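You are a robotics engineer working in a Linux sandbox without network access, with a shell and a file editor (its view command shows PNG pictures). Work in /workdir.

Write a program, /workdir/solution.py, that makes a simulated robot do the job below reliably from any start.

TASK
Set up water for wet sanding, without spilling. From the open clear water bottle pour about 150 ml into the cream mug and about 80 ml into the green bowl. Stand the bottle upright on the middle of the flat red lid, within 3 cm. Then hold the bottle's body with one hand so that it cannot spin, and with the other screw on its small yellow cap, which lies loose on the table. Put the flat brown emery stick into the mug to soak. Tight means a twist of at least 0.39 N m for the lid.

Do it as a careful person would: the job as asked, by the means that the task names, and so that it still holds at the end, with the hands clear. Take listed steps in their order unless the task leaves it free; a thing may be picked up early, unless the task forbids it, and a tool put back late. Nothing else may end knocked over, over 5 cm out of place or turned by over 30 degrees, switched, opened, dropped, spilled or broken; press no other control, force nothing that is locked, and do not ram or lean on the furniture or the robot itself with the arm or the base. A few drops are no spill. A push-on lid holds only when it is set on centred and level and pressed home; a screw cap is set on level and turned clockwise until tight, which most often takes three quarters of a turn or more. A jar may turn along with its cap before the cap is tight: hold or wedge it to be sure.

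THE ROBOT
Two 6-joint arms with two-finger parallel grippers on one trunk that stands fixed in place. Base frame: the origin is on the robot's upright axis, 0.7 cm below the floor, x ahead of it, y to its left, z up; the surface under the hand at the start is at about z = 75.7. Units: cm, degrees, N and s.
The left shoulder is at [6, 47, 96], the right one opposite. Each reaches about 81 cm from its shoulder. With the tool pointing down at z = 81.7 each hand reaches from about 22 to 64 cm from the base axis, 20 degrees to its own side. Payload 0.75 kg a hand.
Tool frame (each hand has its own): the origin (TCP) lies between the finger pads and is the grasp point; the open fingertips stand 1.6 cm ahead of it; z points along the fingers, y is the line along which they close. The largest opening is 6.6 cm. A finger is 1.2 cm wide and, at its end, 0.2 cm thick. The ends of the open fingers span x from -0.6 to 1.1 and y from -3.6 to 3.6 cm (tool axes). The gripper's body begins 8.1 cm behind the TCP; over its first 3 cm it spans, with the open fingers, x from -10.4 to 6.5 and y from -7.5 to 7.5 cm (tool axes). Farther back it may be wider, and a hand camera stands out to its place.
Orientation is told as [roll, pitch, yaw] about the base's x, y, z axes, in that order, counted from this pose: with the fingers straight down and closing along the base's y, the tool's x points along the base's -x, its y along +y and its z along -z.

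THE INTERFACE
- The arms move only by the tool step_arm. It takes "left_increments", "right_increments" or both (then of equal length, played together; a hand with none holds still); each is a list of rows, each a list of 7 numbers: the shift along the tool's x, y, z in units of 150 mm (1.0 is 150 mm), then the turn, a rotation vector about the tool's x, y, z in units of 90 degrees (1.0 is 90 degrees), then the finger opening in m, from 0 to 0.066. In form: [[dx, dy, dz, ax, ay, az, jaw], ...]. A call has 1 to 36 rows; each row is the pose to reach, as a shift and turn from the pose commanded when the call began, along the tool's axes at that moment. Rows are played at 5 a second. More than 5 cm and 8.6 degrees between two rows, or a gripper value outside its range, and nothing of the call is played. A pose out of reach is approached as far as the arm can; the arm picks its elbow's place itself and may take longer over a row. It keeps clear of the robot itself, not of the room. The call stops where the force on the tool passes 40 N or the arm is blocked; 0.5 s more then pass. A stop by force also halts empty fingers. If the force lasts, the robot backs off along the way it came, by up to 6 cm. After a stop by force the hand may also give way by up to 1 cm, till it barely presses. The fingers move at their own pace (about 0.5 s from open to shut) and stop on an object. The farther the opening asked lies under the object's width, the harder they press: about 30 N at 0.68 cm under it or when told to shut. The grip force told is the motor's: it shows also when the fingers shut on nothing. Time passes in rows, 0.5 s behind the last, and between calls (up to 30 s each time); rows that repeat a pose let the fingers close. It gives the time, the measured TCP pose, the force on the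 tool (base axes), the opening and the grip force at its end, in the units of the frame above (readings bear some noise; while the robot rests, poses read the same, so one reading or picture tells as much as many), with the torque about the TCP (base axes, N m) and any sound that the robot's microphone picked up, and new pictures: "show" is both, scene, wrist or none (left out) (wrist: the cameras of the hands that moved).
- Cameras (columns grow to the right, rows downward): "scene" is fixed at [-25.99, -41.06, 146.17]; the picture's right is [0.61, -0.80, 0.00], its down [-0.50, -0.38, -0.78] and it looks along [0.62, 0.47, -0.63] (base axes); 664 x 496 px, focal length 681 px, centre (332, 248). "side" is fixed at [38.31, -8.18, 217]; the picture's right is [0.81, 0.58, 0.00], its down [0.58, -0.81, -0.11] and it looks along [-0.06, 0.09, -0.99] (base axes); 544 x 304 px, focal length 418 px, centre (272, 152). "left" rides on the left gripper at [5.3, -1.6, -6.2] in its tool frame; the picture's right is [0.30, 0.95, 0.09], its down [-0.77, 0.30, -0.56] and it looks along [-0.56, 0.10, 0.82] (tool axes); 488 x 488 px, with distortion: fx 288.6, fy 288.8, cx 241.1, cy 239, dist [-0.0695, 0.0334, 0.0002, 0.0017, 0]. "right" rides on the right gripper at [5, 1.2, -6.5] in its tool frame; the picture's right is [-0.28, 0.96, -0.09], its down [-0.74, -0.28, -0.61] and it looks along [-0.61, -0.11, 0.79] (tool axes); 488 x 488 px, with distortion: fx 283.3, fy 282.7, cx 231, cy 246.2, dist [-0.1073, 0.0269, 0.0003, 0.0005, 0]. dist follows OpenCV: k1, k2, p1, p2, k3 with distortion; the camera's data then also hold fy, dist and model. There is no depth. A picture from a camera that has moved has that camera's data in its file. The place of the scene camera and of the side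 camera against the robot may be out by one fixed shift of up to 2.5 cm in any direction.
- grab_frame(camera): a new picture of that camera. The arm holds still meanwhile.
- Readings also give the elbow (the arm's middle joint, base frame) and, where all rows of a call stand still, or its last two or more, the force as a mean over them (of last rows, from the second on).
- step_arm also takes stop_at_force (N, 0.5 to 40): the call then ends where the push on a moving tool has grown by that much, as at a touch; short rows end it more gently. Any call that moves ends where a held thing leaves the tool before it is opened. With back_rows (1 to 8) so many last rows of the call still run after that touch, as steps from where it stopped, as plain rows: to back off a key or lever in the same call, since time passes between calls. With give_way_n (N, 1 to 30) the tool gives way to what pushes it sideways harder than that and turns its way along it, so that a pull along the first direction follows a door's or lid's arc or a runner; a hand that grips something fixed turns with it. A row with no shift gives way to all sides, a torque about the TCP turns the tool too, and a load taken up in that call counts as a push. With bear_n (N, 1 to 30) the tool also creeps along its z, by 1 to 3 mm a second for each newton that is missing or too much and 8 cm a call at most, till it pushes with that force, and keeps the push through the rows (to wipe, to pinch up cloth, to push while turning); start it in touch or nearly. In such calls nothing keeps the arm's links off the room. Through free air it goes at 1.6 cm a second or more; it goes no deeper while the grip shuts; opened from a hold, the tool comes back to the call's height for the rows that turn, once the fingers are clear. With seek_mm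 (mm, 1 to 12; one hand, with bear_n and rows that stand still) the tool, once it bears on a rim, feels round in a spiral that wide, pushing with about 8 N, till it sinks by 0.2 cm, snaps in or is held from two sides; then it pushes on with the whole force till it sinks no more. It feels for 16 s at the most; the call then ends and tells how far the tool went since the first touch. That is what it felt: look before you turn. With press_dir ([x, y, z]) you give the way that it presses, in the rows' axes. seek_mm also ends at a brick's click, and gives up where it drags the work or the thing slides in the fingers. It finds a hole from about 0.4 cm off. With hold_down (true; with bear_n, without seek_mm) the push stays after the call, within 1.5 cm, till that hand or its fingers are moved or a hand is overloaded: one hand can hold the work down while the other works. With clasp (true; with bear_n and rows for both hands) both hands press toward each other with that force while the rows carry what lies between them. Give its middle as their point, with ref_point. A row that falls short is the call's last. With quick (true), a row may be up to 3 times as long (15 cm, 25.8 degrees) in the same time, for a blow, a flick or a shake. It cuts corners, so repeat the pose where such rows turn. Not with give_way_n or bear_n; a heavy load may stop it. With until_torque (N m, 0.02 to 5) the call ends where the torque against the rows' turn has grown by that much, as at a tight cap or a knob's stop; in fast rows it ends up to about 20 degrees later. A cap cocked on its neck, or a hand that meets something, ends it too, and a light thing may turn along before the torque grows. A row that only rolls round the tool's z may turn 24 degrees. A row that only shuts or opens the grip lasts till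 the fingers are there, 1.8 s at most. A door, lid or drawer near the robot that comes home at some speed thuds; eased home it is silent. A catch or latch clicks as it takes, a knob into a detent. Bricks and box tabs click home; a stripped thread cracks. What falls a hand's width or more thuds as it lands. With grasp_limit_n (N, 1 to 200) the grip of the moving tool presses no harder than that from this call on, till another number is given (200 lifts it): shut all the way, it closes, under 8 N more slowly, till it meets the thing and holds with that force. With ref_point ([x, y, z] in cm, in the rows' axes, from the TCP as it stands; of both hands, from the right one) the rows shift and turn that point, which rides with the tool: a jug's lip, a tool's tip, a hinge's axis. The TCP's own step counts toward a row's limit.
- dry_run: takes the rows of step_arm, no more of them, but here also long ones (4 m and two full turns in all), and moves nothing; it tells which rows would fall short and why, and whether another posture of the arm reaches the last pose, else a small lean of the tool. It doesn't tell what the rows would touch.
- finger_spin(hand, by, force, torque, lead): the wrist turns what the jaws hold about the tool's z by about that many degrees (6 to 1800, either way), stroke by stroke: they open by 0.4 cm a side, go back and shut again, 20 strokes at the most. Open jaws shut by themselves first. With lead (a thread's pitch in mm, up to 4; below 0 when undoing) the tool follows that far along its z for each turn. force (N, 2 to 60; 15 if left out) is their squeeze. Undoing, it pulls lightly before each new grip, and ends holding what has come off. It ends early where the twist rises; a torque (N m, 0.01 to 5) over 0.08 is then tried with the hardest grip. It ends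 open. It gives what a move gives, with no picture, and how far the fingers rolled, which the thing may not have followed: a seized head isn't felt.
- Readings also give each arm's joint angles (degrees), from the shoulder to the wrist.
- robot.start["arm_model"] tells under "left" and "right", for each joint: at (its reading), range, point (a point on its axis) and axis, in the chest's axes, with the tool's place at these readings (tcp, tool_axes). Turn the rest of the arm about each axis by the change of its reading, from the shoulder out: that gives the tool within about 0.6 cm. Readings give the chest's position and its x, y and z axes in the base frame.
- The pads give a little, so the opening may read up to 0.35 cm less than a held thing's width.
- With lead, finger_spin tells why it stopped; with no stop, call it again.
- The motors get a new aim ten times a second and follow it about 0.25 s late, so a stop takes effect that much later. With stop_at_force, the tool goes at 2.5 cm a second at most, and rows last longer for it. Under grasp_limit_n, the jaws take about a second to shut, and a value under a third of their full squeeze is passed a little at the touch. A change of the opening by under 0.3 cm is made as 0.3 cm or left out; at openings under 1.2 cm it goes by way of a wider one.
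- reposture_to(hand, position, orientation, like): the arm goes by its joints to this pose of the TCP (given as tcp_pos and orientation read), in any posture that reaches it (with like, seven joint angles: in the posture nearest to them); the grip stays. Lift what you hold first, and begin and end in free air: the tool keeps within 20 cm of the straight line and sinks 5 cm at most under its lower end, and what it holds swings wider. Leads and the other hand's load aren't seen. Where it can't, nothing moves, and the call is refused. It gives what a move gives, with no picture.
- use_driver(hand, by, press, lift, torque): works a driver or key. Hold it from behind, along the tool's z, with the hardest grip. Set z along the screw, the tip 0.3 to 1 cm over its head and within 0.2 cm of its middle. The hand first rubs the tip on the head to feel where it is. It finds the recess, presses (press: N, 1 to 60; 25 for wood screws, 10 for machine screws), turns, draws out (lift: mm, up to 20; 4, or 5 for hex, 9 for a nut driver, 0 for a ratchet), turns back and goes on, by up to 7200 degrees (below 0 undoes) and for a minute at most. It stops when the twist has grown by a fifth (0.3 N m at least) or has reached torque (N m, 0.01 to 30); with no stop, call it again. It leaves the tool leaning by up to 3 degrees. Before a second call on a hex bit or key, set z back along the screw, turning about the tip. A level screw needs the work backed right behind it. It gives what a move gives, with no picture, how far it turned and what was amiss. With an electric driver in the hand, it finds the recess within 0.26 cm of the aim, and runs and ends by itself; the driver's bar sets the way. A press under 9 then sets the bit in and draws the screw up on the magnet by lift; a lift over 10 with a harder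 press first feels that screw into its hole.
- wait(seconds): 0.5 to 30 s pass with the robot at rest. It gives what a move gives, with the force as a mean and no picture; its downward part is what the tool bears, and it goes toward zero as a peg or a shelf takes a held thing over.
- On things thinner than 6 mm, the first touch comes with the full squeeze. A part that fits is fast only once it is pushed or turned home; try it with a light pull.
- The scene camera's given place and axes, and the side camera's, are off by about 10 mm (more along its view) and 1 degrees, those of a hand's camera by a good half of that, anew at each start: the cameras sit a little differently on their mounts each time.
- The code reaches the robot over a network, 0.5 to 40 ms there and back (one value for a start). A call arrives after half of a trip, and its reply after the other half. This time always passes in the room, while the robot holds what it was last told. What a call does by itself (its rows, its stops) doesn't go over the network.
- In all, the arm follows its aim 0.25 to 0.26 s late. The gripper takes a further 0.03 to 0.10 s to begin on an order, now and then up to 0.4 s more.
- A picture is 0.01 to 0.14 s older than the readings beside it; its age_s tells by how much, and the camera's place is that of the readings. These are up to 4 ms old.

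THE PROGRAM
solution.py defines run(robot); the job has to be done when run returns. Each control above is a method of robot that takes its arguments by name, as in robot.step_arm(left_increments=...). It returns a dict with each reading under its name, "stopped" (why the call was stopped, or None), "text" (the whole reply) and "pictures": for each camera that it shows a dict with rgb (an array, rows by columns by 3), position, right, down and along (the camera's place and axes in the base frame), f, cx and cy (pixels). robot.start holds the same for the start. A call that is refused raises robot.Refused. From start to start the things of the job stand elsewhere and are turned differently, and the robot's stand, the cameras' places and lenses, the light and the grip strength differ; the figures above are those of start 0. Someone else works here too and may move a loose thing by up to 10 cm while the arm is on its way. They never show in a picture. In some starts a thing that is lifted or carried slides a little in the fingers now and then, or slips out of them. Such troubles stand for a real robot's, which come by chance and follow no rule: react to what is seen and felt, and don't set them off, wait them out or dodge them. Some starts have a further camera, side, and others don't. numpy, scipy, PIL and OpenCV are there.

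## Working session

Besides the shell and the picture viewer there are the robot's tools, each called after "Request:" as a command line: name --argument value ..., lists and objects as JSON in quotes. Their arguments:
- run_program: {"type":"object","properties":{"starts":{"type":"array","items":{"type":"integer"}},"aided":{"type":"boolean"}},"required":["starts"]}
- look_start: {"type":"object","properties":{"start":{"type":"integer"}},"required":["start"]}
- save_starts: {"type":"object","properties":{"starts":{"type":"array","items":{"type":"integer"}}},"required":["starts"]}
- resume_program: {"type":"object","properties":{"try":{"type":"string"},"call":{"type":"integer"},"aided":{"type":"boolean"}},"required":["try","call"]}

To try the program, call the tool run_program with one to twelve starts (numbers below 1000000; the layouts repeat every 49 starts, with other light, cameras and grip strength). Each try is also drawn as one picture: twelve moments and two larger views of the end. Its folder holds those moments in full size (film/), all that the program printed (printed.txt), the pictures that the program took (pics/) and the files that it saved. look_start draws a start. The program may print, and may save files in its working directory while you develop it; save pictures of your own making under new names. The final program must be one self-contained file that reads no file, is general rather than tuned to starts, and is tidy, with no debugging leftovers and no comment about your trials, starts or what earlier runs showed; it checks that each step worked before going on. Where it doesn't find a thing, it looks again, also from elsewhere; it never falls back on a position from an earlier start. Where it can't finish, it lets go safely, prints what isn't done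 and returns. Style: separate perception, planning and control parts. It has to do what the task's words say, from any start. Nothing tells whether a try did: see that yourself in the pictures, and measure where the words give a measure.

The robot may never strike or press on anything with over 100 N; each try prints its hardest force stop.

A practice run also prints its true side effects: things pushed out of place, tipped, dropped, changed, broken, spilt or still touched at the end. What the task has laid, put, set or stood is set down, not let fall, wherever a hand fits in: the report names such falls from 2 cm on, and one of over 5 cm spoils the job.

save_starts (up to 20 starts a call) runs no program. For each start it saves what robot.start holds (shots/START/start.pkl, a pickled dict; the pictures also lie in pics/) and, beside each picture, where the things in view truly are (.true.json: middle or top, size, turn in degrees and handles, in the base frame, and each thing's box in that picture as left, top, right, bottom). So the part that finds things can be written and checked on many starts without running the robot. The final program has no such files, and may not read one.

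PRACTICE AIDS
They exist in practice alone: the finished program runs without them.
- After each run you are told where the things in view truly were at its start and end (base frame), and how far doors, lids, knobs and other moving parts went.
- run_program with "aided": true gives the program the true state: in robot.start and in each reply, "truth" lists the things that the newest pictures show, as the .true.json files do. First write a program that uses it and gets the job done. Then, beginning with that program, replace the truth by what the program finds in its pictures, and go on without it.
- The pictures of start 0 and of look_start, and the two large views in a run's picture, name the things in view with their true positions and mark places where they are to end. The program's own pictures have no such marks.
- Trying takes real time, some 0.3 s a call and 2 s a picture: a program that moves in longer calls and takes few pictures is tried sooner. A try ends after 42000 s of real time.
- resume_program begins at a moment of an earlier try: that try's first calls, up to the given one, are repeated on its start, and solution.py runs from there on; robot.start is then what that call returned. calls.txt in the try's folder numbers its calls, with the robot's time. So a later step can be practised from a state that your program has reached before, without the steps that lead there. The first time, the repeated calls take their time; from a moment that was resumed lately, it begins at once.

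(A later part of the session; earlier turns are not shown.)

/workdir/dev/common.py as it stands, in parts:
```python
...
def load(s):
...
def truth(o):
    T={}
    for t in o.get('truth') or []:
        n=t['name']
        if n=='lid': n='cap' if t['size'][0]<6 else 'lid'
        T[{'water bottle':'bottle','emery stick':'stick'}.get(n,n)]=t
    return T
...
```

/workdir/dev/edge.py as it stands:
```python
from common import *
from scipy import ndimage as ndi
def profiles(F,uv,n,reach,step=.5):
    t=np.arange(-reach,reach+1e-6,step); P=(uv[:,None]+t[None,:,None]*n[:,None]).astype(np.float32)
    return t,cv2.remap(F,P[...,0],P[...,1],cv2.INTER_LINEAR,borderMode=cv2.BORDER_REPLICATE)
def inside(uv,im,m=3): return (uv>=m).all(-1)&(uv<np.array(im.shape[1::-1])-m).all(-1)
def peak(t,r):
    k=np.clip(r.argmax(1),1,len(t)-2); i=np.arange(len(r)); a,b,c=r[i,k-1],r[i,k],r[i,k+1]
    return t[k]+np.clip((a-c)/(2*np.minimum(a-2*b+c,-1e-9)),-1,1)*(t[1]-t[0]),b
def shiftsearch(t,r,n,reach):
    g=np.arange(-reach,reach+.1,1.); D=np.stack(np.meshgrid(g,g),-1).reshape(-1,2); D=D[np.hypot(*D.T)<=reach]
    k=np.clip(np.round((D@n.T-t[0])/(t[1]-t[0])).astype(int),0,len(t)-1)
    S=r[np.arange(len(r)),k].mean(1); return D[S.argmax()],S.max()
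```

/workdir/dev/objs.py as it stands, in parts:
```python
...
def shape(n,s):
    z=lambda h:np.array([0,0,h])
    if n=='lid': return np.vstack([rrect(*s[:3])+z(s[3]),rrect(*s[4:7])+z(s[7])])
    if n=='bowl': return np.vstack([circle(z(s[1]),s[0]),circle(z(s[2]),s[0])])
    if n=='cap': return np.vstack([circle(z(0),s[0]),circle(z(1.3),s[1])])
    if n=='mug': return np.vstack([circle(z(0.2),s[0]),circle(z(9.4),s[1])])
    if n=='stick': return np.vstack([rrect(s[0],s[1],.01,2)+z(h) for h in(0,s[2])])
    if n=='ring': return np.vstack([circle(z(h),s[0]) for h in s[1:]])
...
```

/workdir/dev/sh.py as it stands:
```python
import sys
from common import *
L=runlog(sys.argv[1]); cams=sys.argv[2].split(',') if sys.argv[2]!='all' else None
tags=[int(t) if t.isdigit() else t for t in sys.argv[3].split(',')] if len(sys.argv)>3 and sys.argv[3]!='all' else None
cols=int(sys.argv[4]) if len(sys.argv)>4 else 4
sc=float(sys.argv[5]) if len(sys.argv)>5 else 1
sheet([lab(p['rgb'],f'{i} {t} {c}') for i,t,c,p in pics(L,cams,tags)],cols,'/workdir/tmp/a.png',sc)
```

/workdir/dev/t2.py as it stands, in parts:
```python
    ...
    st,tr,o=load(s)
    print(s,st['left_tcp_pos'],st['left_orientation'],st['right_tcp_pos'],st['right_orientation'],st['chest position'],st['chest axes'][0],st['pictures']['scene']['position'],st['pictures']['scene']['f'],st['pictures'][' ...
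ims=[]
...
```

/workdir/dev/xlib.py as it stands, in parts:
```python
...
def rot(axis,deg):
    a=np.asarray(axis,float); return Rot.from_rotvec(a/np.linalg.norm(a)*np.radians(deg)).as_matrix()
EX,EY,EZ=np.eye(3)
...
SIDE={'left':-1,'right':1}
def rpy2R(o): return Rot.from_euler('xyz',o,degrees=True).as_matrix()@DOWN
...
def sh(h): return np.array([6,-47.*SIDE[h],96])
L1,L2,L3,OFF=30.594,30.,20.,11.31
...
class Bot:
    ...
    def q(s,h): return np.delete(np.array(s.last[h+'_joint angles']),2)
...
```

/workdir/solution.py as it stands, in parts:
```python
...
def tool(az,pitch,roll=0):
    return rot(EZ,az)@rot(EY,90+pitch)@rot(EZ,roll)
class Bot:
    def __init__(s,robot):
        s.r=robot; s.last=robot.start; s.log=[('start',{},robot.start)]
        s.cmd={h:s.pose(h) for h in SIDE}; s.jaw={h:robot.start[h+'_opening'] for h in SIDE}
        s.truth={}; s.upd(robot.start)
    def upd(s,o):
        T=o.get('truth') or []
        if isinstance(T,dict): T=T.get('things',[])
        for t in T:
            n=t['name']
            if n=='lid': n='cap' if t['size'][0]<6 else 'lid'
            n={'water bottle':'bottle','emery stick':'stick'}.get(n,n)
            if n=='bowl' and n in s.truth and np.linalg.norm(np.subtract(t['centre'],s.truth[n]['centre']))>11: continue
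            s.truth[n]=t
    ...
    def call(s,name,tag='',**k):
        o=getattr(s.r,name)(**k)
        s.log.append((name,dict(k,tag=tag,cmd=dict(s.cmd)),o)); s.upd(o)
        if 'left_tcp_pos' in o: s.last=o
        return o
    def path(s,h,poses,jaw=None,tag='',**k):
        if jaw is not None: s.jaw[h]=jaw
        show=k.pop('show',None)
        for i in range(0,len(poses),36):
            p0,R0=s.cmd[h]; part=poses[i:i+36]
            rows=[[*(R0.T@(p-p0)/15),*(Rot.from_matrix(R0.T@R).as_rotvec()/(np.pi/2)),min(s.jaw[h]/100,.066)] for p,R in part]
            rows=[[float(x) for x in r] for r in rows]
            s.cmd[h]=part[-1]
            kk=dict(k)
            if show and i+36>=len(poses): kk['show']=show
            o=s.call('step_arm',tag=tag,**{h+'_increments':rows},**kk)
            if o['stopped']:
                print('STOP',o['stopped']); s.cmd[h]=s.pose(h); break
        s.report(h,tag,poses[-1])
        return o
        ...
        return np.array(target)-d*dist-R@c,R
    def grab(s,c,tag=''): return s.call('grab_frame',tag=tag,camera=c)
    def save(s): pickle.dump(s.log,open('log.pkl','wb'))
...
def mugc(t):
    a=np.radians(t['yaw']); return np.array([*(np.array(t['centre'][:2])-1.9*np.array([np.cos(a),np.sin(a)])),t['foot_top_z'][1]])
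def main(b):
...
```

```bash
cd /workdir/dev && cat > t8.py <<'EOF'
from objs import *
from xlib import fk,ik,SIDE,sh,rot,EX,EY,EZ,L1,L2,OFF
V,S=pickle.load(open('views.pkl','rb'))
np.set_printoptions(precision=2)
def axes(h,q):
    s=SIDE[h]; A=rot(EZ,s*q[0]); e=sh(h)+A@rot(EY,q[1]+OFF)@EZ*L1; B=A@rot(EY,q[1]+q[2]); w=e+B@EZ*L2; D=B@rot(EZ,s*q[3])@rot(EY,q[4])
    return np.array([s*EZ,A[:,1],A[:,1],s*B[:,2],D[:,1],s*D[:,2]]),np.array([sh(h),sh(h),e,w,w,w])
def design(v,mode):
    o=v['o'];h=v['h'];q=np.delete(o[h+'_joint angles'],2); ax,pt=axes(h,q); c=v['C'].p; R=rpy2R(o[h+'_orientation']); tcp=np.array(o[h+'_tcp_pos'])
    tw=lambda a,p:np.r_[np.radians(np.cross(a,c-p)),a]
    cols=[tw(a,p) for a,p in zip(ax,pt)]; sg=[2]*6
    if 'g' in mode:
        ms=[(1,(pt[1]+pt[2])/2,.8),(2,(pt[2]+pt[3])/2,.8),(5,tcp-R[:,2]*11-R[:,0]*1.5,.7)]
        for j in range(1,6):
            tq=sum(np.cross(p-pt[j],[0,0,-m*.0981])@ax[j] for k,p,m in ms if k>=j); cols.append(cols[j]*tq); sg.append(1)
    if 'm' in mode:
        for k in range(3): cols.append(np.r_[R[:,k],0,0,0]); sg.append(.3)
        for k in range(3): cols.append(tw(R[:,k],tcp)); sg.append(.5)
    if 'b' in mode:
        for k in range(3): cols.append(np.r_[np.eye(3)[k],0,0,0]); sg.append(.5)
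        for k in range(2): cols.append(tw(np.eye(3)[k],sh(h))); sg.append(1)
    return np.array(cols).T,np.array(sg)
for mode in('','g','m','b','gmb'):
  print('mode',mode)
  for r in('7_0','7_4','7_7'):
    for h in('left','right'):
        W=[v for v in V if v['r']==r and v['h']==h and len(v['M'])>=4]
        D=[design(v,mode)[0] for v in W]; sg=design(W[0],mode)[1]
        Ws=[np.linalg.cholesky(np.linalg.inv(np.linalg.inv(v['A'])*4+np.diag([.05]*3+[.15]*3)**2)).T for v in W]
        f=least_squares(lambda z:np.concatenate([w@(d@z-v['x']) for v,d,w in zip(W,D,Ws)]+[z/sg]),np.zeros(len(sg)),loss='soft_l1',f_scale=2)
        E=np.array([d@f.x-v['x'] for v,d in zip(W,D)])
        print(r,h[0],f.x,'res',np.median(np.abs(E),0)*1.5,round(f.cost))
EOF
python3 t8.py
```

```text
mode 
7_0 l [ 1.26 -0.17  0.64 -1.77 -2.28 -1.02] res [0.39 0.18 0.21 0.31 0.48 0.21] 60
7_0 r [-0.44  0.49 -0.63  0.01  1.53 -1.9 ] res [0.31 0.08 0.14 0.33 0.41 0.13] 33
7_4 l [-0.52 -0.98  0.61  2.1  -1.07  1.06] res [0.19 0.31 0.24 0.37 0.26 0.15] 41
7_4 r [ 0.69 -1.04  1.05 -0.4  -2.36  0.31] res [0.52 0.32 0.18 0.31 0.38 0.36] 72
7_7 l [-0.97 -0.12 -0.03  2.49 -0.03  1.7 ] res [0.15 0.18 0.08 0.23 0.21 0.24] 34
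7_7 r [-0.87 -0.37  0.47  1.62  0.34  1.81] res [0.19 0.28 0.1  0.37 0.35 0.22] 22
mode g
7_0 l [ 1.29 -0.35  2.04 -1.81 -2.42 -1.    0.02 -0.4  -0.12  0.53  0.19] res [0.35 0.19 0.19 0.28 0.47 0.22] 58
7_0 r [-0.38  0.68 -1.54 -0.08  1.56 -1.83 -0.03  0.24 -0.35  0.17  0.22] res [0.29 0.14 0.13 0.25 0.42 0.13] 29
7_4 l [-0.63 -1.27  0.82  2.43 -0.93  1.    0.06 -0.08  1.3  -0.09  0.13] res [0.21 0.26 0.2  0.34 0.31 0.17] 27
7_4 r [ 0.67 -1.59  1.41 -0.33 -2.45  0.28  0.11 -0.08  0.58  0.25  0.12] res [0.49 0.34 0.12 0.36 0.4  0.35] 64
7_7 l [-0.99 -0.11 -0.57  2.54  0.01  1.68  0.01  0.14  0.28  0.28  0.74] res [0.15 0.19 0.05 0.17 0.24 0.25] 32
7_7 r [-0.86 -0.44 -0.21  1.59  0.34  1.84  0.02  0.19 -0.08  0.15 -0.01] res [0.18 0.28 0.09 0.36 0.32 0.23] 21
mode m
7_0 l [ 1.24 -0.23  0.6  -1.79 -2.18 -0.96 -0.03  0.02  0.09 -0.04 -0.29  0.06] res [0.39 0.2  0.21 0.28 0.4  0.22] 41
7_0 r [-0.44  0.6  -0.58  0.03  1.37 -1.83  0.09 -0.01 -0.09  0.01  0.18 -0.11] res [0.27 0.09 0.14 0.18 0.33 0.1 ] 15
7_4 l [-0.34 -0.5   0.53  2.06 -1.3   1.05  0.08 -0.01 -0.44  0.05 -0.07 -0.06] res [0.25 0.22 0.27 0.44 0.26 0.18] 26
7_4 r [ 0.86 -0.25  0.66 -0.58 -2.42  0.44  0.2   0.12 -0.4  -0.17 -0.3   0.02] res [0.5  0.12 0.14 0.11 0.55 0.23] 43
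7_7 l [-0.91  0.08  0.04  2.5  -0.21  1.59  0.12  0.02 -0.2  -0.04 -0.23 -0.09] res [0.12 0.16 0.09 0.15 0.1  0.17] 22
7_7 r [-0.87 -0.11  0.27  1.66  0.39  1.7   0.03 -0.04 -0.1   0.05 -0.12  0.1 ] res [0.21 0.36 0.1  0.42 0.33 0.25] 16
mode b
7_0 l [ 0.95  0.62  0.05 -1.57 -2.17 -1.18 -0.38  0.08  0.02  0.02 -0.52] res [0.17 0.09 0.17 0.19 0.44 0.19] 43
7_0 r [ 0.02  0.55 -0.12  0.03  1.27 -1.52  0.41 -0.13  0.18  0.17 -0.17] res [0.08 0.09 0.17 0.27 0.23 0.07] 21
7_4 l [-0.41 -0.1  -0.15  1.96 -1.27  1.09 -0.4   0.36  0.25 -0.15  0.25] res [0.26 0.16 0.27 0.39 0.3  0.16] 17
7_4 r [-0.04  0.47 -0.26 -0.46 -2.42 -0.27 -1.13 -0.12  0.24 -0.06 -0.15] res [0.25 0.12 0.1  0.1  0.31 0.13] 15
7_7 l [-0.75 -0.13  0.35  2.53 -0.44  1.81  0.15  0.15  0.34  0.15  0.07] res [0.19 0.17 0.11 0.23 0.22 0.16] 26
7_7 r [-0.67  0.01  0.57  1.57  0.15  1.9   0.15 -0.11  0.24  0.19 -0.01] res [0.21 0.28 0.14 0.43 0.4  0.19] 18
mode gmb
7_0 l [ 0.69  0.86  0.37 -1.53 -2.02 -1.33 -0.01 -0.12  0.4   0.12  0.07  0.02  0.03  0.08 -0.14 -0.34  0.08 -0.55 -0.05  0.07 -0.16 -0.58] res [0.17 0.09 0.15 0.09 0.09 0.1 ] 17
7_0 r [-0.09  0.46 -0.44 -0.03  1.29 -1.54  0.02  0.08  0.09  0.11 -0.1   0.07  0.02 -0.08 -0.04  0.15 -0.09  0.35 -0.02  0.07  0.22 -0.1 ] res [0.08 0.1  0.12 0.16 0.17 0.05] 7
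7_4 l [-0.42  0.12  0.72  2.   -1.23  1.03 -0.02 -0.26  0.2   0.23 -0.25  0.04  0.03 -0.16  0.04 -0.08 -0.06 -0.36  0.25  0.1  -0.26  0.08] res [0.26 0.2  0.24 0.39 0.23 0.16] 15
7_4 r [ 0.29  0.43 -0.03 -0.44 -2.41  0.05  0.   -0.03  0.17  0.07  0.13  0.12  0.05 -0.07 -0.13 -0.22  0.   -0.81 -0.17  0.14 -0.08 -0.39] res [0.12 0.08 0.05 0.05 0.17 0.1 ] 8
7_7 l [-0.77  0.    0.62  2.57 -0.39  1.69 -0.01 -0.09  0.05  0.12  0.49  0.09  0.01 -0.11 -0.04 -0.23 -0.1   0.16  0.09  0.21  0.13 -0.03] res [0.15 0.15 0.12 0.24 0.11 0.19] 19
7_7 r [-0.59 -0.11  0.45  1.56  0.25  1.87  0.01  0.01 -0.16  0.01 -0.1   0.04 -0.04 -0.1   0.   -0.18  0.11  0.24 -0.08  0.11  0.14  0.06] res [0.24 0.3  0.11 0.41 0.33 0.2 ] 12
```

```bash
mkdir -p /workdir/src && cd /workdir/src && cat > 10_geometry.py <<'EOF'
# ---------------------------------------------------------------- geometry

EX, EY, EZ = np.eye(3)
TOOL_DOWN = np.diag([-1.0, 1.0, -1.0])
MIRROR = {"left": -1, "right": 1}
OTHER = {"left": "right", "right": "left"}


class Failed(Exception):
    """A step of the job could not be done."""


def unit(v):
    v = np.asarray(v, float)
    return v / np.maximum(norm(v, axis=-1, keepdims=True), 1e-12)


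def turn(axis, degrees):
    """Rotation matrices about one axis, for one angle or an array of them."""
    x, y, z = unit(axis)
    k = np.array([[0, -z, y], [z, 0, -x], [-y, x, 0]])
    a = np.radians(degrees)[..., None, None]
    return np.eye(3) + np.sin(a) * k + (1 - np.cos(a)) * (k @ k)


def turn_by(vector):
    return turn(vector, norm(vector))


def turn_of(matrix):
    return Rotation.from_matrix(matrix).as_rotvec(degrees=True)


def angle_between(a, b):
    return np.degrees(np.arctan2(norm(np.cross(a, b)), np.dot(a, b)))


def turn_onto(a, b):
    """The shortest rotation that takes direction a to direction b."""
    return turn(np.cross(a, b), angle_between(a, b))


def heading(v):
    return np.degrees(np.arctan2(v[1], v[0]))


def pose(position=(0, 0, 0), axes=np.eye(3)):
    position, axes = np.asarray(position, float), np.asarray(axes, float)
    out = np.zeros(np.broadcast_shapes(position.shape[:-1], axes.shape[:-2]) + (4, 4))
    out[..., :3, :3], out[..., :3, 3], out[..., 3, 3] = axes, position, 1
    return out


def small_pose(x):
    return pose(x[:3], turn_by(x[3:6]))


def shifted(frame, by):
    return pose(frame[..., :3, 3] + by, frame[..., :3, :3])


def carry(frame, points):
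    """Points given in a frame (or in each of many), told in the frame's parent."""
    points = np.asarray(points, float)
    if points.ndim == 1:
        return frame[..., :3, :3] @ points + frame[..., :3, 3]
    return points @ np.swapaxes(frame[..., :3, :3], -1, -2) + frame[..., None, :3, 3]


def tool_axes(azimuth, pitch, roll=0.0):
    """Fingers toward an azimuth, pitched down; with no roll the hand camera is underneath."""
    return turn(EZ, azimuth) @ turn(EY, 90.0 + pitch) @ turn(EZ, roll)


def straight(a, b, step=2.0, step_degrees=5.0):
    """Poses on the straight way from a (left out) to b."""
    shift, spin = b[:3, 3] - a[:3, 3], turn_of(b[:3, :3] @ a[:3, :3].T)
    count = int(max(1, np.ceil(norm(shift) / step), np.ceil(norm(spin) / step_degrees)))
    t = np.arange(1, count + 1) / count
    return pose(a[:3, 3] + t[:, None] * shift, turn(spin, t * norm(spin)) @ a[:3, :3])


def through(frames, step=2.0, step_degrees=5.0):
    return np.concatenate([straight(a, b, step, step_degrees) for a, b in zip(frames, frames[1:])])


def circle(radius, height, count=48):
    a = np.linspace(0, 2 * np.pi, count, endpoint=False)
    return np.c_[radius * np.cos(a), radius * np.sin(a), np.full(count, height)]


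class Kinematics:
    """One arm: waist, shoulder, elbow and a roll-pitch-roll wrist."""

    def __init__(self, side, start):
        model = start["arm_model"][side]
        points = np.array(model["point"])
        self.mirror = MIRROR[side]
        self.shoulder = points[1] + np.round(start["chest position"], 1)
        upper = points[3] - points[1]
        self.upper, self.fore = norm(upper), norm(points[5] - points[3])
        self.hand = norm(model["tcp"] - points[5])
        outward = turn(EZ, self.mirror * model["at"][0]) @ EX
        self.crook = np.degrees(np.arctan2(upper @ outward, upper[2])) - model["at"][1]
        self.low, self.high = np.delete(model["range"], 2, axis=0).T

    def links(self, q):
        """Elbow, wrist and tool pose for joint angles q."""
        q, m = np.moveaxis(np.asarray(q, float), -1, 0), self.mirror
        waist = turn(EZ, m * q[0])
        elbow = self.shoulder + (waist @ turn(EY, q[1] + self.crook))[..., 2] * self.upper
        forearm = waist @ turn(EY, q[1] + q[2])
        wrist = elbow + forearm[..., 2] * self.fore
        axes = forearm @ turn(EZ, m * q[3]) @ turn(EY, q[4]) @ turn(EZ, m * q[5])
        return elbow, wrist, pose(wrist + axes[..., 2] * self.hand, axes)

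    def forward(self, q):
        return self.links(q)[2]

    def inverse(self, tool, bend):
        """Joint angles with the wrist bent to the side `bend` (+1 or -1); NaN where out of reach."""
        axes = tool[..., :3, :3]
        x, y, z = np.moveaxis(tool[..., :3, 3] - axes[..., 2] * self.hand - self.shoulder, -1, 0)
        far = np.sqrt(x * x + y * y + z * z)
        waist, lean = np.degrees(np.arctan2(y, x)), np.degrees(np.arccos(z / far))
        with np.errstate(invalid="ignore"):
            upper = lean - np.degrees(np.arccos((self.upper**2 + far**2 - self.fore**2) / (2 * self.upper * far)))
            fore = lean + np.degrees(np.arccos((self.fore**2 + far**2 - self.upper**2) / (2 * self.fore * far)))
        w = np.swapaxes(turn(EZ, waist) @ turn(EY, fore), -1, -2) @ axes
        first = np.degrees(np.arctan2(bend * w[..., 1, 2], bend * w[..., 0, 2]))
        pitch = bend * np.degrees(np.arccos(np.clip(w[..., 2, 2], -1, 1)))
        last = np.degrees(np.arctan2(bend * w[..., 2, 1], -bend * w[..., 2, 0]))
        m, shoulder = self.mirror, upper - self.crook
        return np.stack([m * waist, shoulder, fore - shoulder, m * first, pitch, m * last], axis=-1)

    def margin(self, q):
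        """Degrees left to the nearest joint limit; very negative where out of reach."""
        return np.nan_to_num(np.minimum(q - self.low, self.high - q), nan=-99.0).min(axis=-1)


EOF
cat > 00_head.py <<'EOF'
import copy
import itertools

import cv2
import numpy as np
from numpy.linalg import inv, norm
from scipy import ndimage
from scipy.spatial.transform import Rotation

EOF
cd ../dev && cat > ylib.py <<'EOF'
import pickle
np.set_printoptions(suppress=True,precision=2,linewidth=200)
CAL={'left':([0.95,0.62,0.05,-1.57,-2.17,-1.18],[-0.38,0.08,0.02,0.02,-0.52,0]),'right':([0.02,0.55,-0.12,0.03,1.27,-1.52],[0.41,-0.13,0.18,0.17,-0.17,0])}
PLAY=np.array([.07,1.0,.28,0.0,.1,.1])
class Link:
    def __init__(s,robot):
        s.r=robot; s.last=robot.start; s.log=[('start',{},robot.start)]; s.truth={}; s.upd(robot.start)
    def upd(s,o):
        for t in o.get('truth') or []:
            n=t['name']
            if n=='lid': n='cap' if t['size'][0]<6 else 'lid'
            n={'water bottle':'bottle','emery stick':'stick'}.get(n,n)
            if n=='bowl' and n in s.truth and norm(np.subtract(t['centre'],s.truth[n]['centre']))>11: continue
            s.truth[n]=t
    def call(s,name,tag='',**k):
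        o=getattr(s.r,name)(**k); s.log.append((name,dict(k,tag=tag),o)); s.upd(o)
        if 'left_tcp_pos' in o: s.last=o
        return o
    def grab(s,c,tag=''): return s.call('grab_frame',tag=tag,camera=c)
class A:
    def __init__(s,b,h):
        s.b=b; s.h=h; s.k=Kinematics(h,b.r.start); s.off=np.array(CAL[h][0]); s.base=pose(s.k.shoulder)@small_pose(np.array(CAL[h][1]))@pose(-s.k.shoulder)
        s.jaw=b.last[h+'_opening']; s.sync(); s.bias=np.zeros(6)
        if s.jaw<6.45: s.jaw=5.6
    def sync(s): s.cmd=s.q(); s.y=s.cmd.copy()
    def read(s): o=s.b.last; return pose(o[s.h+'_tcp_pos'],Rotation.from_euler('xyz',o[s.h+'_orientation'],degrees=True).as_matrix()@TOOL_DOWN)
    def q(s): return np.delete(np.array(s.b.last[s.h+'_joint angles']),2)
    def T(s): return s.base@s.k.forward(s.q()+s.off)
    def ik(s,T,bend=None): return s.k.inverse(inv(s.base)@T,bend or np.sign(s.q()[4]+s.off[4]))-s.off
    def rep(s,tag,T):
        o=s.b.last;h=s.h;N=s.T()
        print(f"[{len(s.b.log)-1}] t={o['clock']} {tag} {h[0]} err={N[:3,3]-T[:3,3]} {turn_of(N[:3,:3]@T[:3,:3].T).round(1)} q={s.q().round()} b={s.bias.round(1)} F={o[h+'_wrist_force']} jaw={o[h+'_opening']} {o[h+'_finger_force']}",o['stopped'] or '')
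    def goto(s,T,bend=None,tag='goto'):
        Q=[s.ik(T,b) for b in((1,-1) if bend is None else (bend,))]; q=min([q for q in Q if s.k.margin(q)>0],key=lambda q:abs(q[3]))
        s.joint(q); s.rep(tag,T)
    def joint(s,q):
        F=s.k.forward(q)
        s.b.call('reposture_to',hand=s.h,position=F[:3,3].tolist(),orientation=Rotation.from_matrix(F[:3,:3]@TOOL_DOWN).as_euler('xyz',degrees=True).tolist(),like=np.insert(q,2,0).tolist())
        s.y=np.clip(s.y,q-PLAY,q+PLAY); s.cmd=q; s.bias=s.y-s.q()
    def follow(s,P,tag='',jaw=None,hold=1,**k):
        if jaw is not None: s.jaw=jaw
        Q=s.ik(P); C=[]; y=s.y.copy(); c=s.cmd.copy()
        for q in Q+s.bias:
            d=q-y; mv=np.abs(d)>.04; c=np.where(mv,q+np.sign(d)*PLAY,c); y=np.where(mv,q,y); C.append(c)
        C+=[c]*hold; show=k.pop('show',None)
        for i in range(0,len(C),36):
            part=np.array(C[i:i+36]); D=inv(s.k.forward(s.cmd))@s.k.forward(part)
            rows=np.c_[D[:,:3,3]/15,turn_of(D[:,:3,:3])/90,np.full(len(D),min(s.jaw/100,.066))].tolist()
            kk=dict(k,show=show) if show and i+36>=len(C) else k
            o=s.b.call('step_arm',tag=tag,**{s.h+'_increments':rows},**kk); s.cmd=part[-1]
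            if o['stopped']: s.sync(); y=s.y; break
        s.y=y; s.bias=s.bias+np.array([1,1,1,.6,.6,.6])*(s.y-s.q()-s.bias); s.rep(tag,P[-1]); return o
    def line(s,T,v=2,w=5,**k): return s.follow(straight(s.T(),T,v,w),**k)
    def settle(s,T,n=3,tol=.12):
        for i in range(n):
            if norm(s.T()[:3,3]-T[:3,3])<tol: break
            s.line(T,tag='settle')
    def grip(s,jaw,tag='grip',n=4,**k):
        s.jaw=jaw; T=s.T(); s.b.call('step_arm',tag=tag,**{s.h+'_increments':[[0,0,0,0,0,0,min(jaw/100,.066)]]*n},**k); s.rep(tag,T)
    def look(s,target,az,pitch,roll,dist,aim=18):
        R=tool_axes(az,pitch,roll); d=R@unit([-np.sin(np.radians(aim)),-.15*MIRROR[s.h],np.cos(np.radians(aim))])
        return pose(np.array(target)-d*dist-R@[5,1.4*MIRROR[s.h],-6.4],R)
def mugc(t):
    a=np.radians(t['yaw']); return np.array([*(np.array(t['centre'][:2])-1.9*np.array([np.cos(a),np.sin(a)])),t['foot_top_z'][1]])
def run(robot):
    b=Link(robot)
    try: main(b,A(b,'left'),A(b,'right'))
    except Exception:
        import traceback; print(traceback.format_exc())
    pickle.dump(b.log,open('log.pkl','wb')); print(' '*1500)
EOF
cat > e5.py <<'EOF'
def main(b,l,r):
    z0=75.7; B=np.array([39,-1.1,z0]); M=np.array([37.16,23.83,85.2])
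    az=heading(B-l.k.shoulder)+10; R=tool_axes(az,15)
    r.line(shifted(r.T(),[0,-12,8])); l.line(shifted(l.T(),[0,0,5]))
    G=pose(B+[0,0,10],R); f=turn(EZ,az)@EX
    l.goto(shifted(G,-f*9+[0,0,10]),-1)
    l.line(shifted(G,-f*7+[0,0,7]),show='wrist',tag='pre')
    l.line(shifted(G,[0,0,7]),v=1,show='wrist',tag='in'); l.settle(shifted(G,[0,0,7]))
    for z in (4,2,0):
        l.line(shifted(G,[0,0,z]),v=.5,show='wrist',tag='down'); print(b.truth['bottle'])
    l.grip(5.6,show='wrist'); print(b.truth['bottle'])
    H=inv(l.T())@pose(B,turn(EZ,az))
    l.line(shifted(G,[0,0,8]),v=1,show='wrist',tag='lift'); print(b.truth['bottle'])
    r.goto(r.look(M+[0,-3,0],70,30,-160,30))
    psi=40; phi=az+20-psi
    def P(th):
        Rb=turn(EZ,psi)@turn(EY,th); up=np.interp(th,[0,45,70],[18,9,3]); back=np.interp(th,[0,45,62],[9,5,1])
        lip=M+[0,0,up]-back*(turn(EZ,psi)@EX)
        return pose(lip-Rb@[1.1,0,21.3],Rb@turn(EZ,phi))@inv(H)
    psi=-100; phi=65
    T0=P(0); l.line(shifted(l.T(),[0,0,5])); l.line(shifted(T0,[0,0,6]),tag='over'); l.line(T0)
    l.follow(np.array([P(t) for t in np.arange(3,61,3)]),tag='tilt',show='both'); print(b.truth['bottle']); b.grab('right','t60')
    for th in (63,66,68,70,72,73,74,75,76,77,78,79,80):
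        l.follow(P(th)[None],hold=6,tag=f't{th}',show='wrist'); o=b.grab('right',f't{th}'); print(angle_between((l.T()@H)[:3,2],EZ),b.truth['bottle'])
    print(b.truth['mug']); print(b.last['text'])
    for i in range(3):
        b.call('wait',seconds=2); b.grab('right','wait')
    b.grab('scene'); b.grab('side')
    l.follow(np.array([P(t) for t in np.arange(78,-1,-3)]),tag='back',show='both'); b.grab('right','back')
EOF
cat ../src/00_head.py ../src/10_geometry.py ylib.py e5.py > ../solution.py
```

```text
(no output)
```

Request:
run_program --starts '[0]' --aided true

```text
start 0: the program ran to its end; ended at 20 s after 11 calls; force stops 0; side effects: water bottle is still touched; picture: runs/008_start0/film.png
truly, at the start (base frame, cm): water bottle middle [39.0, -1.1, 86.4], turned -104.0 degrees; mug middle [36.8, 25.7, 80.5], turned 101.0 degrees; bowl middle [43.7, -20.9, 78.0], turned 14.0 degrees; lid middle [25.9, -11.2, 77.6], turned 84.0 degrees; emery stick middle [28.9, -26.6, 76.2], turned -163.0 degrees; lid middle [28.0, 0.2, 76.4], turned 97.0 degrees; springless cord lock middle [51.7, 16.2, 76.3], turned 58.0 degrees; cord lock button middle [52.3, 17.1, 76.3], slid to -0.0 (shut 0.0, open 0.4); cord lock button middle [53.1, 12.4, 76.3], slid to -0.0 (shut 0.0, open 0.4); blocked cord lock middle [53.8, 11.5, 76.3], turned -144.0 degrees; cord lock button middle [54.2, 9.5, 76.3], slid to -0.0 (shut 0.0, open 0.4); cord lock middle [53.2, 2.7, 76.3], turned 34.0 degrees; blocked cord lock middle [54.1, 6.0, 76.3], turned 143.0 degrees; cord lock button middle [54.8, 6.9, 76.3], slid to -0.0 (shut 0.0, open 0.4); cord lock middle [55.1, 8.8, 76.3], turned -129.0 degrees; cord lock button middle [56.8, 4.9, 76.3],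 slid to -0.0 (shut 0.0, open 0.4)
truly, at the end (base frame, cm): water bottle middle [39.0, -1.0, 92.8], turned -103.0 degrees; mug middle [36.8, 25.7, 80.5], turned 101.0 degrees; bowl middle [43.7, -20.9, 78.0], turned 14.0 degrees; lid middle [25.9, -11.2, 77.6], turned 84.0 degrees; emery stick middle [28.9, -26.6, 76.2], turned -163.0 degrees; lid middle [28.0, 0.2, 76.4], turned 97.0 degrees; cord lock button middle [52.3, 2.1, 76.3], slid to -0.0 (shut 0.0, open 0.4); cord lock middle [53.2, 2.7, 76.3], turned 34.0 degrees; cord lock middle [57.9, 4.8, 76.3], turned -94.0 degrees; cord lock button middle [59.0, -2.4, 76.3], slid to -0.0 (shut 0.0, open 0.4); springless cord lock middle [59.9, -1.7, 76.3], turned -55.0 degrees; cord lock button middle [60.1, 0.5, 76.3], slid to -0.0 (shut 0.0, open 0.4); cord lock middle [61.0, 1.3, 76.3], turned -47.0 degrees; cord lock middle [60.1, 6.0, 76.3], turned -167.0 degrees; cord lock middle [62.3, -10.4, 76.3], turned 176.0 degrees; cord lock middle [64.8, 7.4, 76.3], turned -176.0 degrees
truly, parts that move: cord lock button slides from 0 (shut) to 4 (open) mm: -0 at the start, -0 to -0 on the way, -0 at the end
^^^^^^^^^^^^
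  File "solution.py", line 233, in main
    r.goto(r.look(M+[0,-3,0],70,30,-160,30))
    ~~~~~~^^^^^^^^^^^^^^^^^^^^^^^^^^^^^^^^^^
  File "solution.py", line 184, in goto
    s.joint(q); s.rep(tag,T)
    ~~~~~~~^^^
  File "solution.py", line 187, in joint
    s.b.call('reposture_to',hand=s.h,position=F[:3,3].tolist(),orientation=Rotation.from_matrix(F[:3,:3]@TOOL_DOWN).as_euler('xyz',degrees=True).tolist(),like=np.insert(q,2,0).tolist())
    ~~~~~~~~^^^^^^^^^^^^^^^^^^^^^^^^^^^^^^^^^^^^^^^^^^^^^^^^^^^^^^^^^^^^^^^^^^^^^^^^^^^^^^^^^^^^^^^^^^^^^^^^^^^^^^^^^^^^^^^^^^^^^^^^^^^^^^^^^^^^^^^^^^^^^^^^^^^^^^^^^^^^^^^^^^^^^^^^^^^^^
  File "solution.py", line 165, in call
    o=getattr(s.r,name)(**k); s.log.append((name,dict(k,tag=tag),o)); s.upd(o)
           ~~~~~~~~~~~~^^
Refused: it found no way there; nothing moved
```

```bash
cd /workdir/runs; cat 008*/printed.txt | sed "s/'name': 'water bottle', //; s/'size': .6.4, 6.4, 21.3., //" | cut -c1-230; cd ../dev; python3 sh.py 8 right t60,t66,t70,t72,t74,t76,t78,t80,wait,back 4
```

```text
[1] t=2.4  r err=[-0.06  0.14  0.02] [0.5 0.2 0.2] q=[ 50.  -3.  75.   0. 108.  50.] b=[ 0.   0.  -0.  -0.3  0.1  0.1] F=[9.3, 13.2, 8.5] jaw=6.6 0.1 
[2] t=3.7  l err=[-0.05 -0.03 -0.32] [ 0.2  0.2 -0.2] q=[ 60.  14.  60.   0. 108.  59.] b=[-0.1 -0.  -0.6 -0.   0.2  0.1] F=[-10.6, 16.8, -13.3] jaw=6.6 0.0 
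[3] t=7.2 goto l err=[ 0.   -0.01 -1.47] [ 1.4  1.  -0.3] q=[ 63.  13. 129.  30. -36. -16.] b=[ 0.1 -0.7 -0.3  0.9 -0.1 -0.7] F=[6.5, -10.3, -4.6] jaw=6.6 0.1 
[4] t=8.3 pre l err=[-0.06  0.17 -0.65] [0.9 0.7 0.4] q=[ 62.  20. 125.  28. -39. -14.] b=[ 0.  -1.1 -0.4  0.4 -0.4 -0.4] F=[-5.9, 9.8, 7.1] jaw=6.6 0.1 
[5] t=10.6 in l err=[ 0.    0.05 -0.06] [ 0.3 -0.   0.4] q=[ 59.  27. 109.  28. -32. -17.] b=[-0.2 -1.1 -0.4 -0.3 -0.4  0.2] F=[-8.5, 11.1, 4.5] jaw=6.6 0.0 
[6] t=12.6 down l err=[0.04 0.   0.06] [-0.2 -0.1 -0. ] q=[ 59.  32. 109.  24. -36. -13.] b=[-0.1 -1.1 -0.4 -0.2 -0.3  0.1] F=[-1.7, -0.1, 6.7] jaw=6.6 0.2 
{'centre': [39.0, -1.1, 86.4], 'yaw': -104.0, 'tilt': 0, 'foot_top_z': [75.7, 97.0]}
[7] t=14.3 down l err=[-0.04  0.04 -0.07] [-0.   0.1 -0.2] q=[ 59.  35. 109.  23. -38. -11.] b=[-0.  -1.1 -0.5  0.1 -0.3 -0.2] F=[-6.8, 9.1, 7.9] jaw=6.6 0.1 
{'centre': [39.0, -1.1, 86.4], 'yaw': -104.0, 'tilt': 0, 'foot_top_z': [75.7, 97.0]}
[8] t=15.8 down l err=[-0.03  0.04  0.09] [-0.1  0.1 -0.2] q=[ 59.  38. 109.  22. -41. -10.] b=[ 0.1 -0.9 -0.7  0.4 -0.3 -0.4] F=[-6.0, 9.7, 7.3] jaw=6.6 0.1 
{'centre': [39.0, -1.1, 86.4], 'yaw': -104.0, 'tilt': 0, 'foot_top_z': [75.7, 97.0]}
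[9] t=17.4 grip l err=[-0.02 -0.12  0.04] [-0.  -0.   0.4] q=[ 59.  38. 108.  23. -41. -10.] b=[ 0.1 -0.9 -0.7  0.4 -0.3 -0.4] F=[-7.4, 10.1, 7.1] jaw=5.8 8.9 
{'centre': [39.1, -1.0, 86.4], 'yaw': -103.0, 'tilt': 1, 'foot_top_z': [75.7, 97.1]}
[10] t=19.7 lift l err=[-0.1   0.06 -1.57] [ 1.4  0.9 -0. ] q=[ 59.  28. 109.  28. -30. -17.] b=[ 0.  -2.4 -0.7  0.3 -0.4 -0.4] F=[-0.5, -1.3, -16.5] jaw=5.8 9.3 
{'centre': [39.0, -1.0, 92.8], 'yaw': -103.0, 'tilt': 1, 'foot_top_z': [82.1, 103.5]}
Traceback (most recent call last):
  File "solution.py", line 216, in run
    try: main(b,A(b,'left'),A(b,'right'))
         ~~~~^^^^^^^^^^^^^^^^^^^^^^^^^^^^
  File "solution.py", line 233, in main
    r.goto(r.look(M+[0,-3,0],70,30,-160,30))
    ~~~~~~^^^^^^^^^^^^^^^^^^^^^^^^^^^^^^^^^^
  File "solution.py", line 184, in goto
    s.joint(q); s.rep(tag,T)
    ~~~~~~~^^^
  File "solution.py", line 187, in joint
    s.b.call('reposture_to',hand=s.h,position=F[:3,3].tolist(),orientation=Rotation.from_matrix(F[:3,:3]@TOOL_DOWN).as_euler('xyz',degrees=True).tolist(),like=np.insert(q,2,0).tolist())
    ~~~~~~~~^^^^^^^^^^^^^^^^^^^^^^^^^^^^^^^^^^^^^^^^^^^^^^^^^^^^^^^^^^^^^^^^^^^^^^^^^^^^^^^^^^^^^^^^^^^^^^^^^^^^^^^^^^^^^^^^^^^^^^^^^^^^^^^^^^^^^^^^^^^^^^^^^^^^^^^^^^^^^^^^^^^^^^^^^^^^^
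  File "solution.py", line 165, in call
    o=getattr(s.r,name)(**k); s.log.append((name,dict(k,tag=tag),o)); s.upd(o)
Refused: it found no way there; nothing moved

                                                                                                                                                                                                                                      Traceback (most recent call last):
  File "/workdir/dev/sh.py", line 7, in <module>
    sheet([lab(p['rgb'],f'{i} {t} {c}') for i,t,c,p in pics(L,cams,tags)],cols,'/workdir/tmp/a.png',sc)
    ~~~~~^^^^^^^^^^^^^^^^^^^^^^^^^^^^^^^^^^^^^^^^^^^^^^^^^^^^^^^^^^^^^^^^^^^^^^^^^^^^^^^^^^^^^^^^^^^^^^
  File "/workdir/dev/common.py", line 15, in sheet
    h=max(i.shape[0] for i in ims); w=max(i.shape[1] for i in ims)
ValueError: max() iterable argument is empty
```

View /workdir/tmp/a.png

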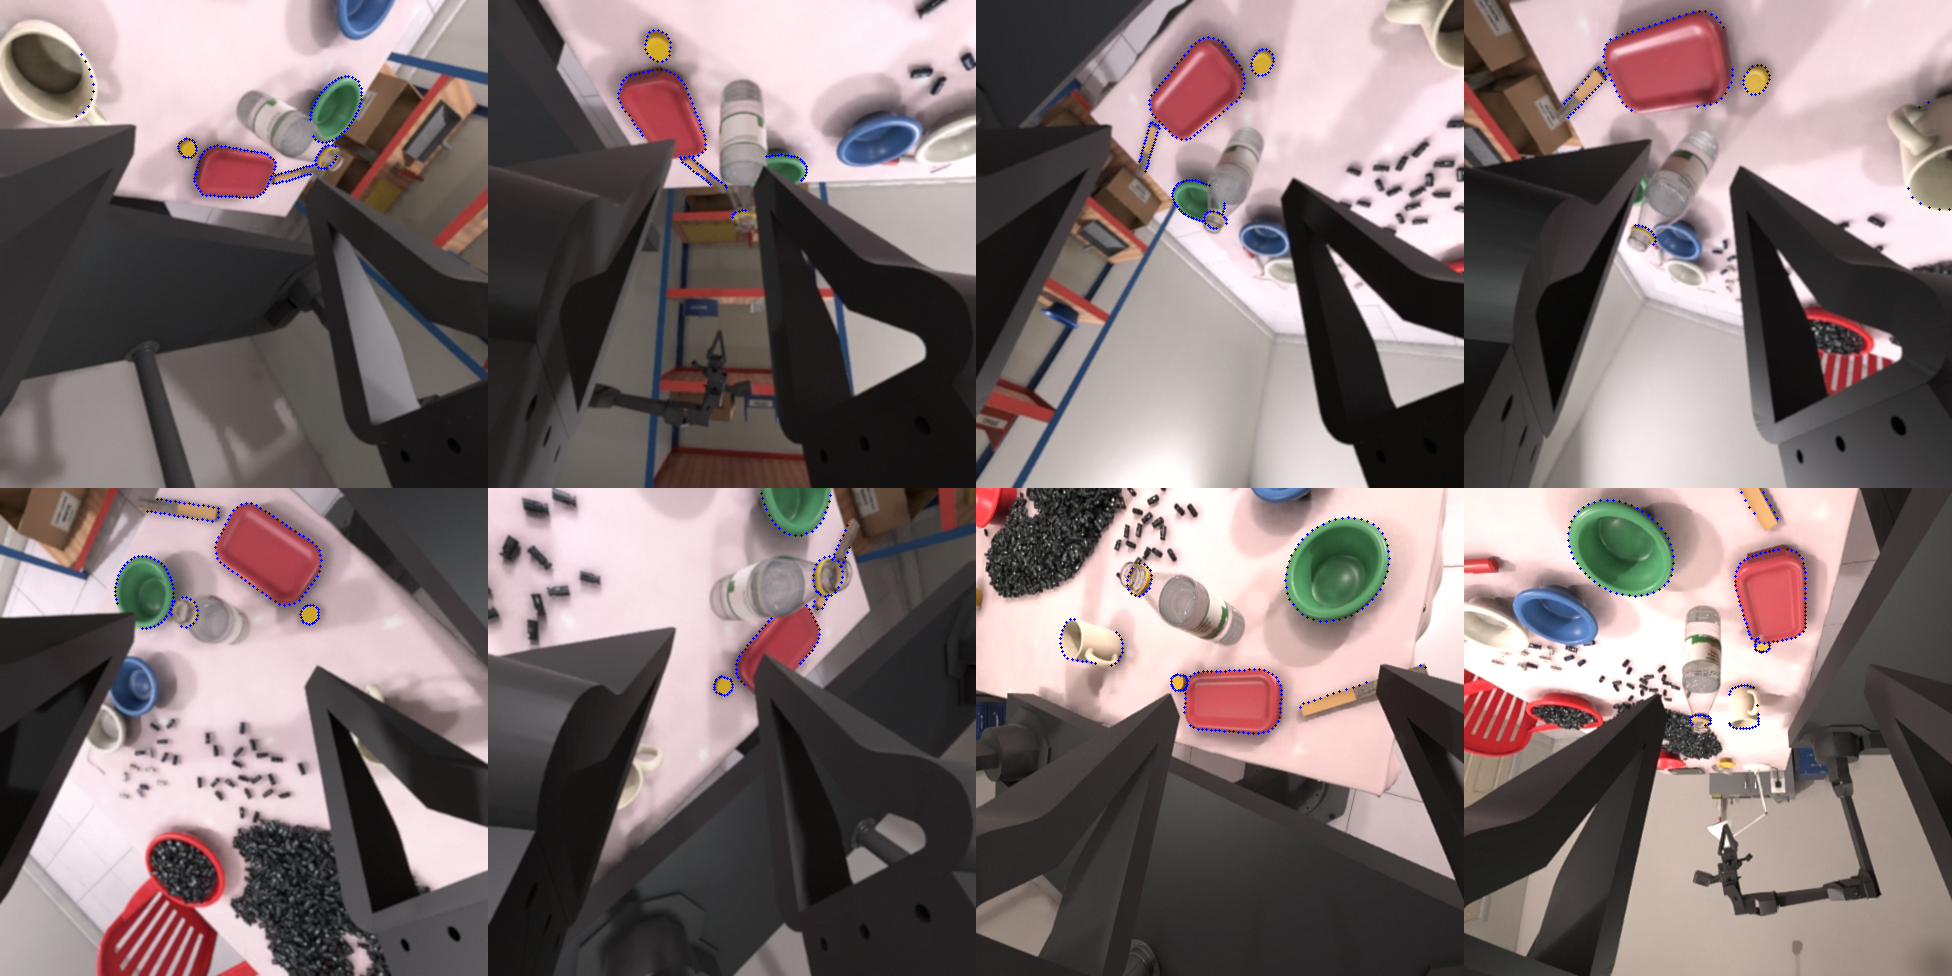

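```bash
cd /workdir/dev && cat > e5.py <<'EOF'
def main(b,o,l):
    z0=75.7; B=np.array([39,-1.1,z0]); M=np.array([37.16,23.83,85.2])
    az=heading(B-l.k.shoulder); R=tool_axes(az,15)
    o.line(shifted(o.T(),[0,12,8])); l.line(shifted(l.T(),[0,0,5]))
    o.joint(np.array([0,-10,90,0,90,0.]))
    G=pose(B+[0,0,10],R); f=turn(EZ,az)@EX
    l.goto(shifted(G,-f*9+[0,0,10]),-1)
    l.line(shifted(G,-f*7+[0,0,7]),show='wrist',tag='pre')
    l.line(shifted(G,[0,0,7]),v=1,show='wrist',tag='in'); l.settle(shifted(G,[0,0,7]))
    for z in (4,2,0):
        l.line(shifted(G,[0,0,z]),v=.5,show='wrist',tag='down'); print(b.truth['bottle'])
    l.grip(5.35,show='wrist'); print(b.truth['bottle'])
    H=inv(l.T())@pose(B,turn(EZ,az))
    l.line(shifted(G,[0,0,8]),v=1,show='wrist',tag='lift'); print(b.truth['bottle'])
    def P(th):
        Rb=turn(EZ,psi)@turn(EY,th); up=np.interp(th,[0,45,70],[18,9,3]); back=np.interp(th,[0,45,62],[9,5,1])
        lip=M+[0,0,up]-back*(turn(EZ,psi)@EX)
        return pose(lip-Rb@[1.1,0,21.3],Rb@turn(EZ,phi))@inv(H)
    psi=111; phi=-70
    T0=P(0); l.line(shifted(l.T(),[0,0,3])); l.line(T0)
    l.follow(np.array([P(t) for t in np.arange(3,61,3)]),tag='tilt',show='both'); print(b.truth['bottle'])
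    o.goto(o.look(M+[1,-4,0],-10,35,140,30)); b.grab(o.h,'t60')
    for th in (63,66,68,70,72,73,74,75,76,77,78,79,80):
        l.follow(P(th)[None],hold=6,tag=f't{th}',show='wrist'); b.grab(o.h,f't{th}'); print(angle_between((l.T()@H)[:3,2],EZ),b.truth['bottle'])
    print(b.truth['mug']); print(b.last['text'][-300:])
    for i in range(3):
        b.call('wait',seconds=2); b.grab(o.h,'wait')
    b.grab('scene'); b.grab('side')
    l.follow(np.array([P(t) for t in np.arange(78,-1,-3)]),tag='back',show='both'); b.grab(o.h,'back')
EOF
cat ../src/00_head.py ../src/10_geometry.py ylib.py e5.py > ../solution.py; rm ../tmp/a.png
```

```text
(no output)
```

Request:
run_program --starts '[0]' --aided true

```text
start 0: the program ran to its end; ended at 70 s after 55 calls; force stops 1, the hardest at 40 N; side effects: water bottle tipped; water bottle is still touched; picture: runs/009_start0/film.png
truly, at the start (base frame, cm): water bottle middle [39.0, -1.1, 86.4], turned -104.0 degrees; mug middle [36.8, 25.7, 80.5], turned 101.0 degrees; bowl middle [43.7, -20.9, 78.0], turned 14.0 degrees; lid middle [25.9, -11.2, 77.6], turned 84.0 degrees; emery stick middle [28.9, -26.6, 76.2], turned -163.0 degrees; lid middle [28.0, 0.2, 76.4], turned 97.0 degrees; springless cord lock middle [51.7, 16.2, 76.3], turned 58.0 degrees; cord lock button middle [52.3, 17.1, 76.3], slid to -0.0 (shut 0.0, open 0.4); cord lock button middle [53.1, 12.4, 76.3], slid to -0.0 (shut 0.0, open 0.4); blocked cord lock middle [53.8, 11.5, 76.3], turned -144.0 degrees; cord lock button middle [54.2, 9.5, 76.3], slid to -0.0 (shut 0.0, open 0.4); cord lock middle [53.2, 2.7, 76.3], turned 34.0 degrees; blocked cord lock middle [54.1, 6.0, 76.3], turned 143.0 degrees; cord lock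 button middle [54.8, 6.9, 76.3], slid to -0.0 (shut 0.0, open 0.4); cord lock middle [55.1, 8.8, 76.3], turned -129.0 degrees; cord lock button middle [56.8, 4.9, 76.3], slid to -0.0 (shut 0.0, open 0.4)
truly, at the end (base frame, cm): water bottle middle [41.1, 12.8, 84.4], turned -144.0 degrees; mug middle [36.8, 25.7, 80.5], turned 101.0 degrees; bowl middle [43.7, -20.9, 78.0], turned 14.0 degrees; lid middle [25.9, -11.2, 77.6], turned 84.0 degrees; emery stick middle [28.9, -26.6, 76.2], turned -163.0 degrees; springless cord lock middle [51.7, 16.2, 76.3], turned 58.0 degrees; cord lock button middle [52.3, 17.1, 76.3], slid to -0.0 (shut 0.0, open 0.4); blocked cord lock middle [53.8, 11.5, 76.3], turned -144.0 degrees; cord lock button middle [54.2, 9.5, 76.3], slid to -0.0 (shut 0.0, open 0.4); blocked cord lock middle [54.1, 6.0, 76.3], turned 143.0 degrees; cord lock middle [55.1, 8.8, 76.3], turned -129.0 degrees; cord lock button middle [52.3, 2.1, 76.3], slid to -0.0 (shut 0.0, open 0.4); cord lock middle [53.2, 2.7, 76.3], turned 34.0 degrees; cord lock button middle [57.3, 12.9, 76.3], slid to -0.0 (shut 0.0, open 0.4); cord lock middle [57.9, 13.9, 76.3], turned -29.0 degrees; cord lock button middle [56.8, 4.9, 76.3], slid to -0.0 (shut 0.0, open 0.4)
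truly, parts that move: cord lock button slides from 0 (shut) to 4 (open) mm: -0 at the start, -0 to -0 on the way, -0 at the end
0.6 -1.   0.  -0.3] F=[4.5, 9.3, -9.0] jaw=5.7 15.0 
80.36885070836948 {'name': 'water bottle', 'centre': [41.2, 12.9, 87.3], 'size': [6.4, 6.4, 21.3], 'yaw': -149.0, 'tilt': 80, 'foot_top_z': [81.0, 93.6]}
{'name': 'mug', 'centre': [36.8, 25.7, 80.5], 'size': [11.6, 7.8, 9.5], 'yaw': 101.0, 'tilt': 0, 'foot_top_z': [75.7, 85.2], 'handles': [[35.8, 31.0, 81.3]]}
: 5.7
right_finger_force: 15.0
right_joint angles: [73.4, 66.8, 0.0, 38.0, 107.3, -62.6, -168.0]
right_elbow: [14.51, -18.3, 102.4]
right joints allow a turn about the tool's z of: [340.0, 0.0]
chest position: [-0.01, 0.02, 96.0]
chest axes: [[1.0, 0.0, -0.0001], [0.0, 1.0, 0.0], [0.0001, 0.0, 1.0]]
[54] t=69.7 back r err=[ 0.54 -2.29 -7.69] [-69.2 -25.1   0.5] q=[  73.   67.   42.  107.  -58. -159.] b=[ 0.   0.   0.  -0.4  0.  -0.1] F=[-5.4, -22.0, -1.1] jaw=5.7 14.2 stopped in row 5 (right hand): the force on the tool passed its limit at 40 N (the readings are from after the stop); the commanded pose is now the measured one
```

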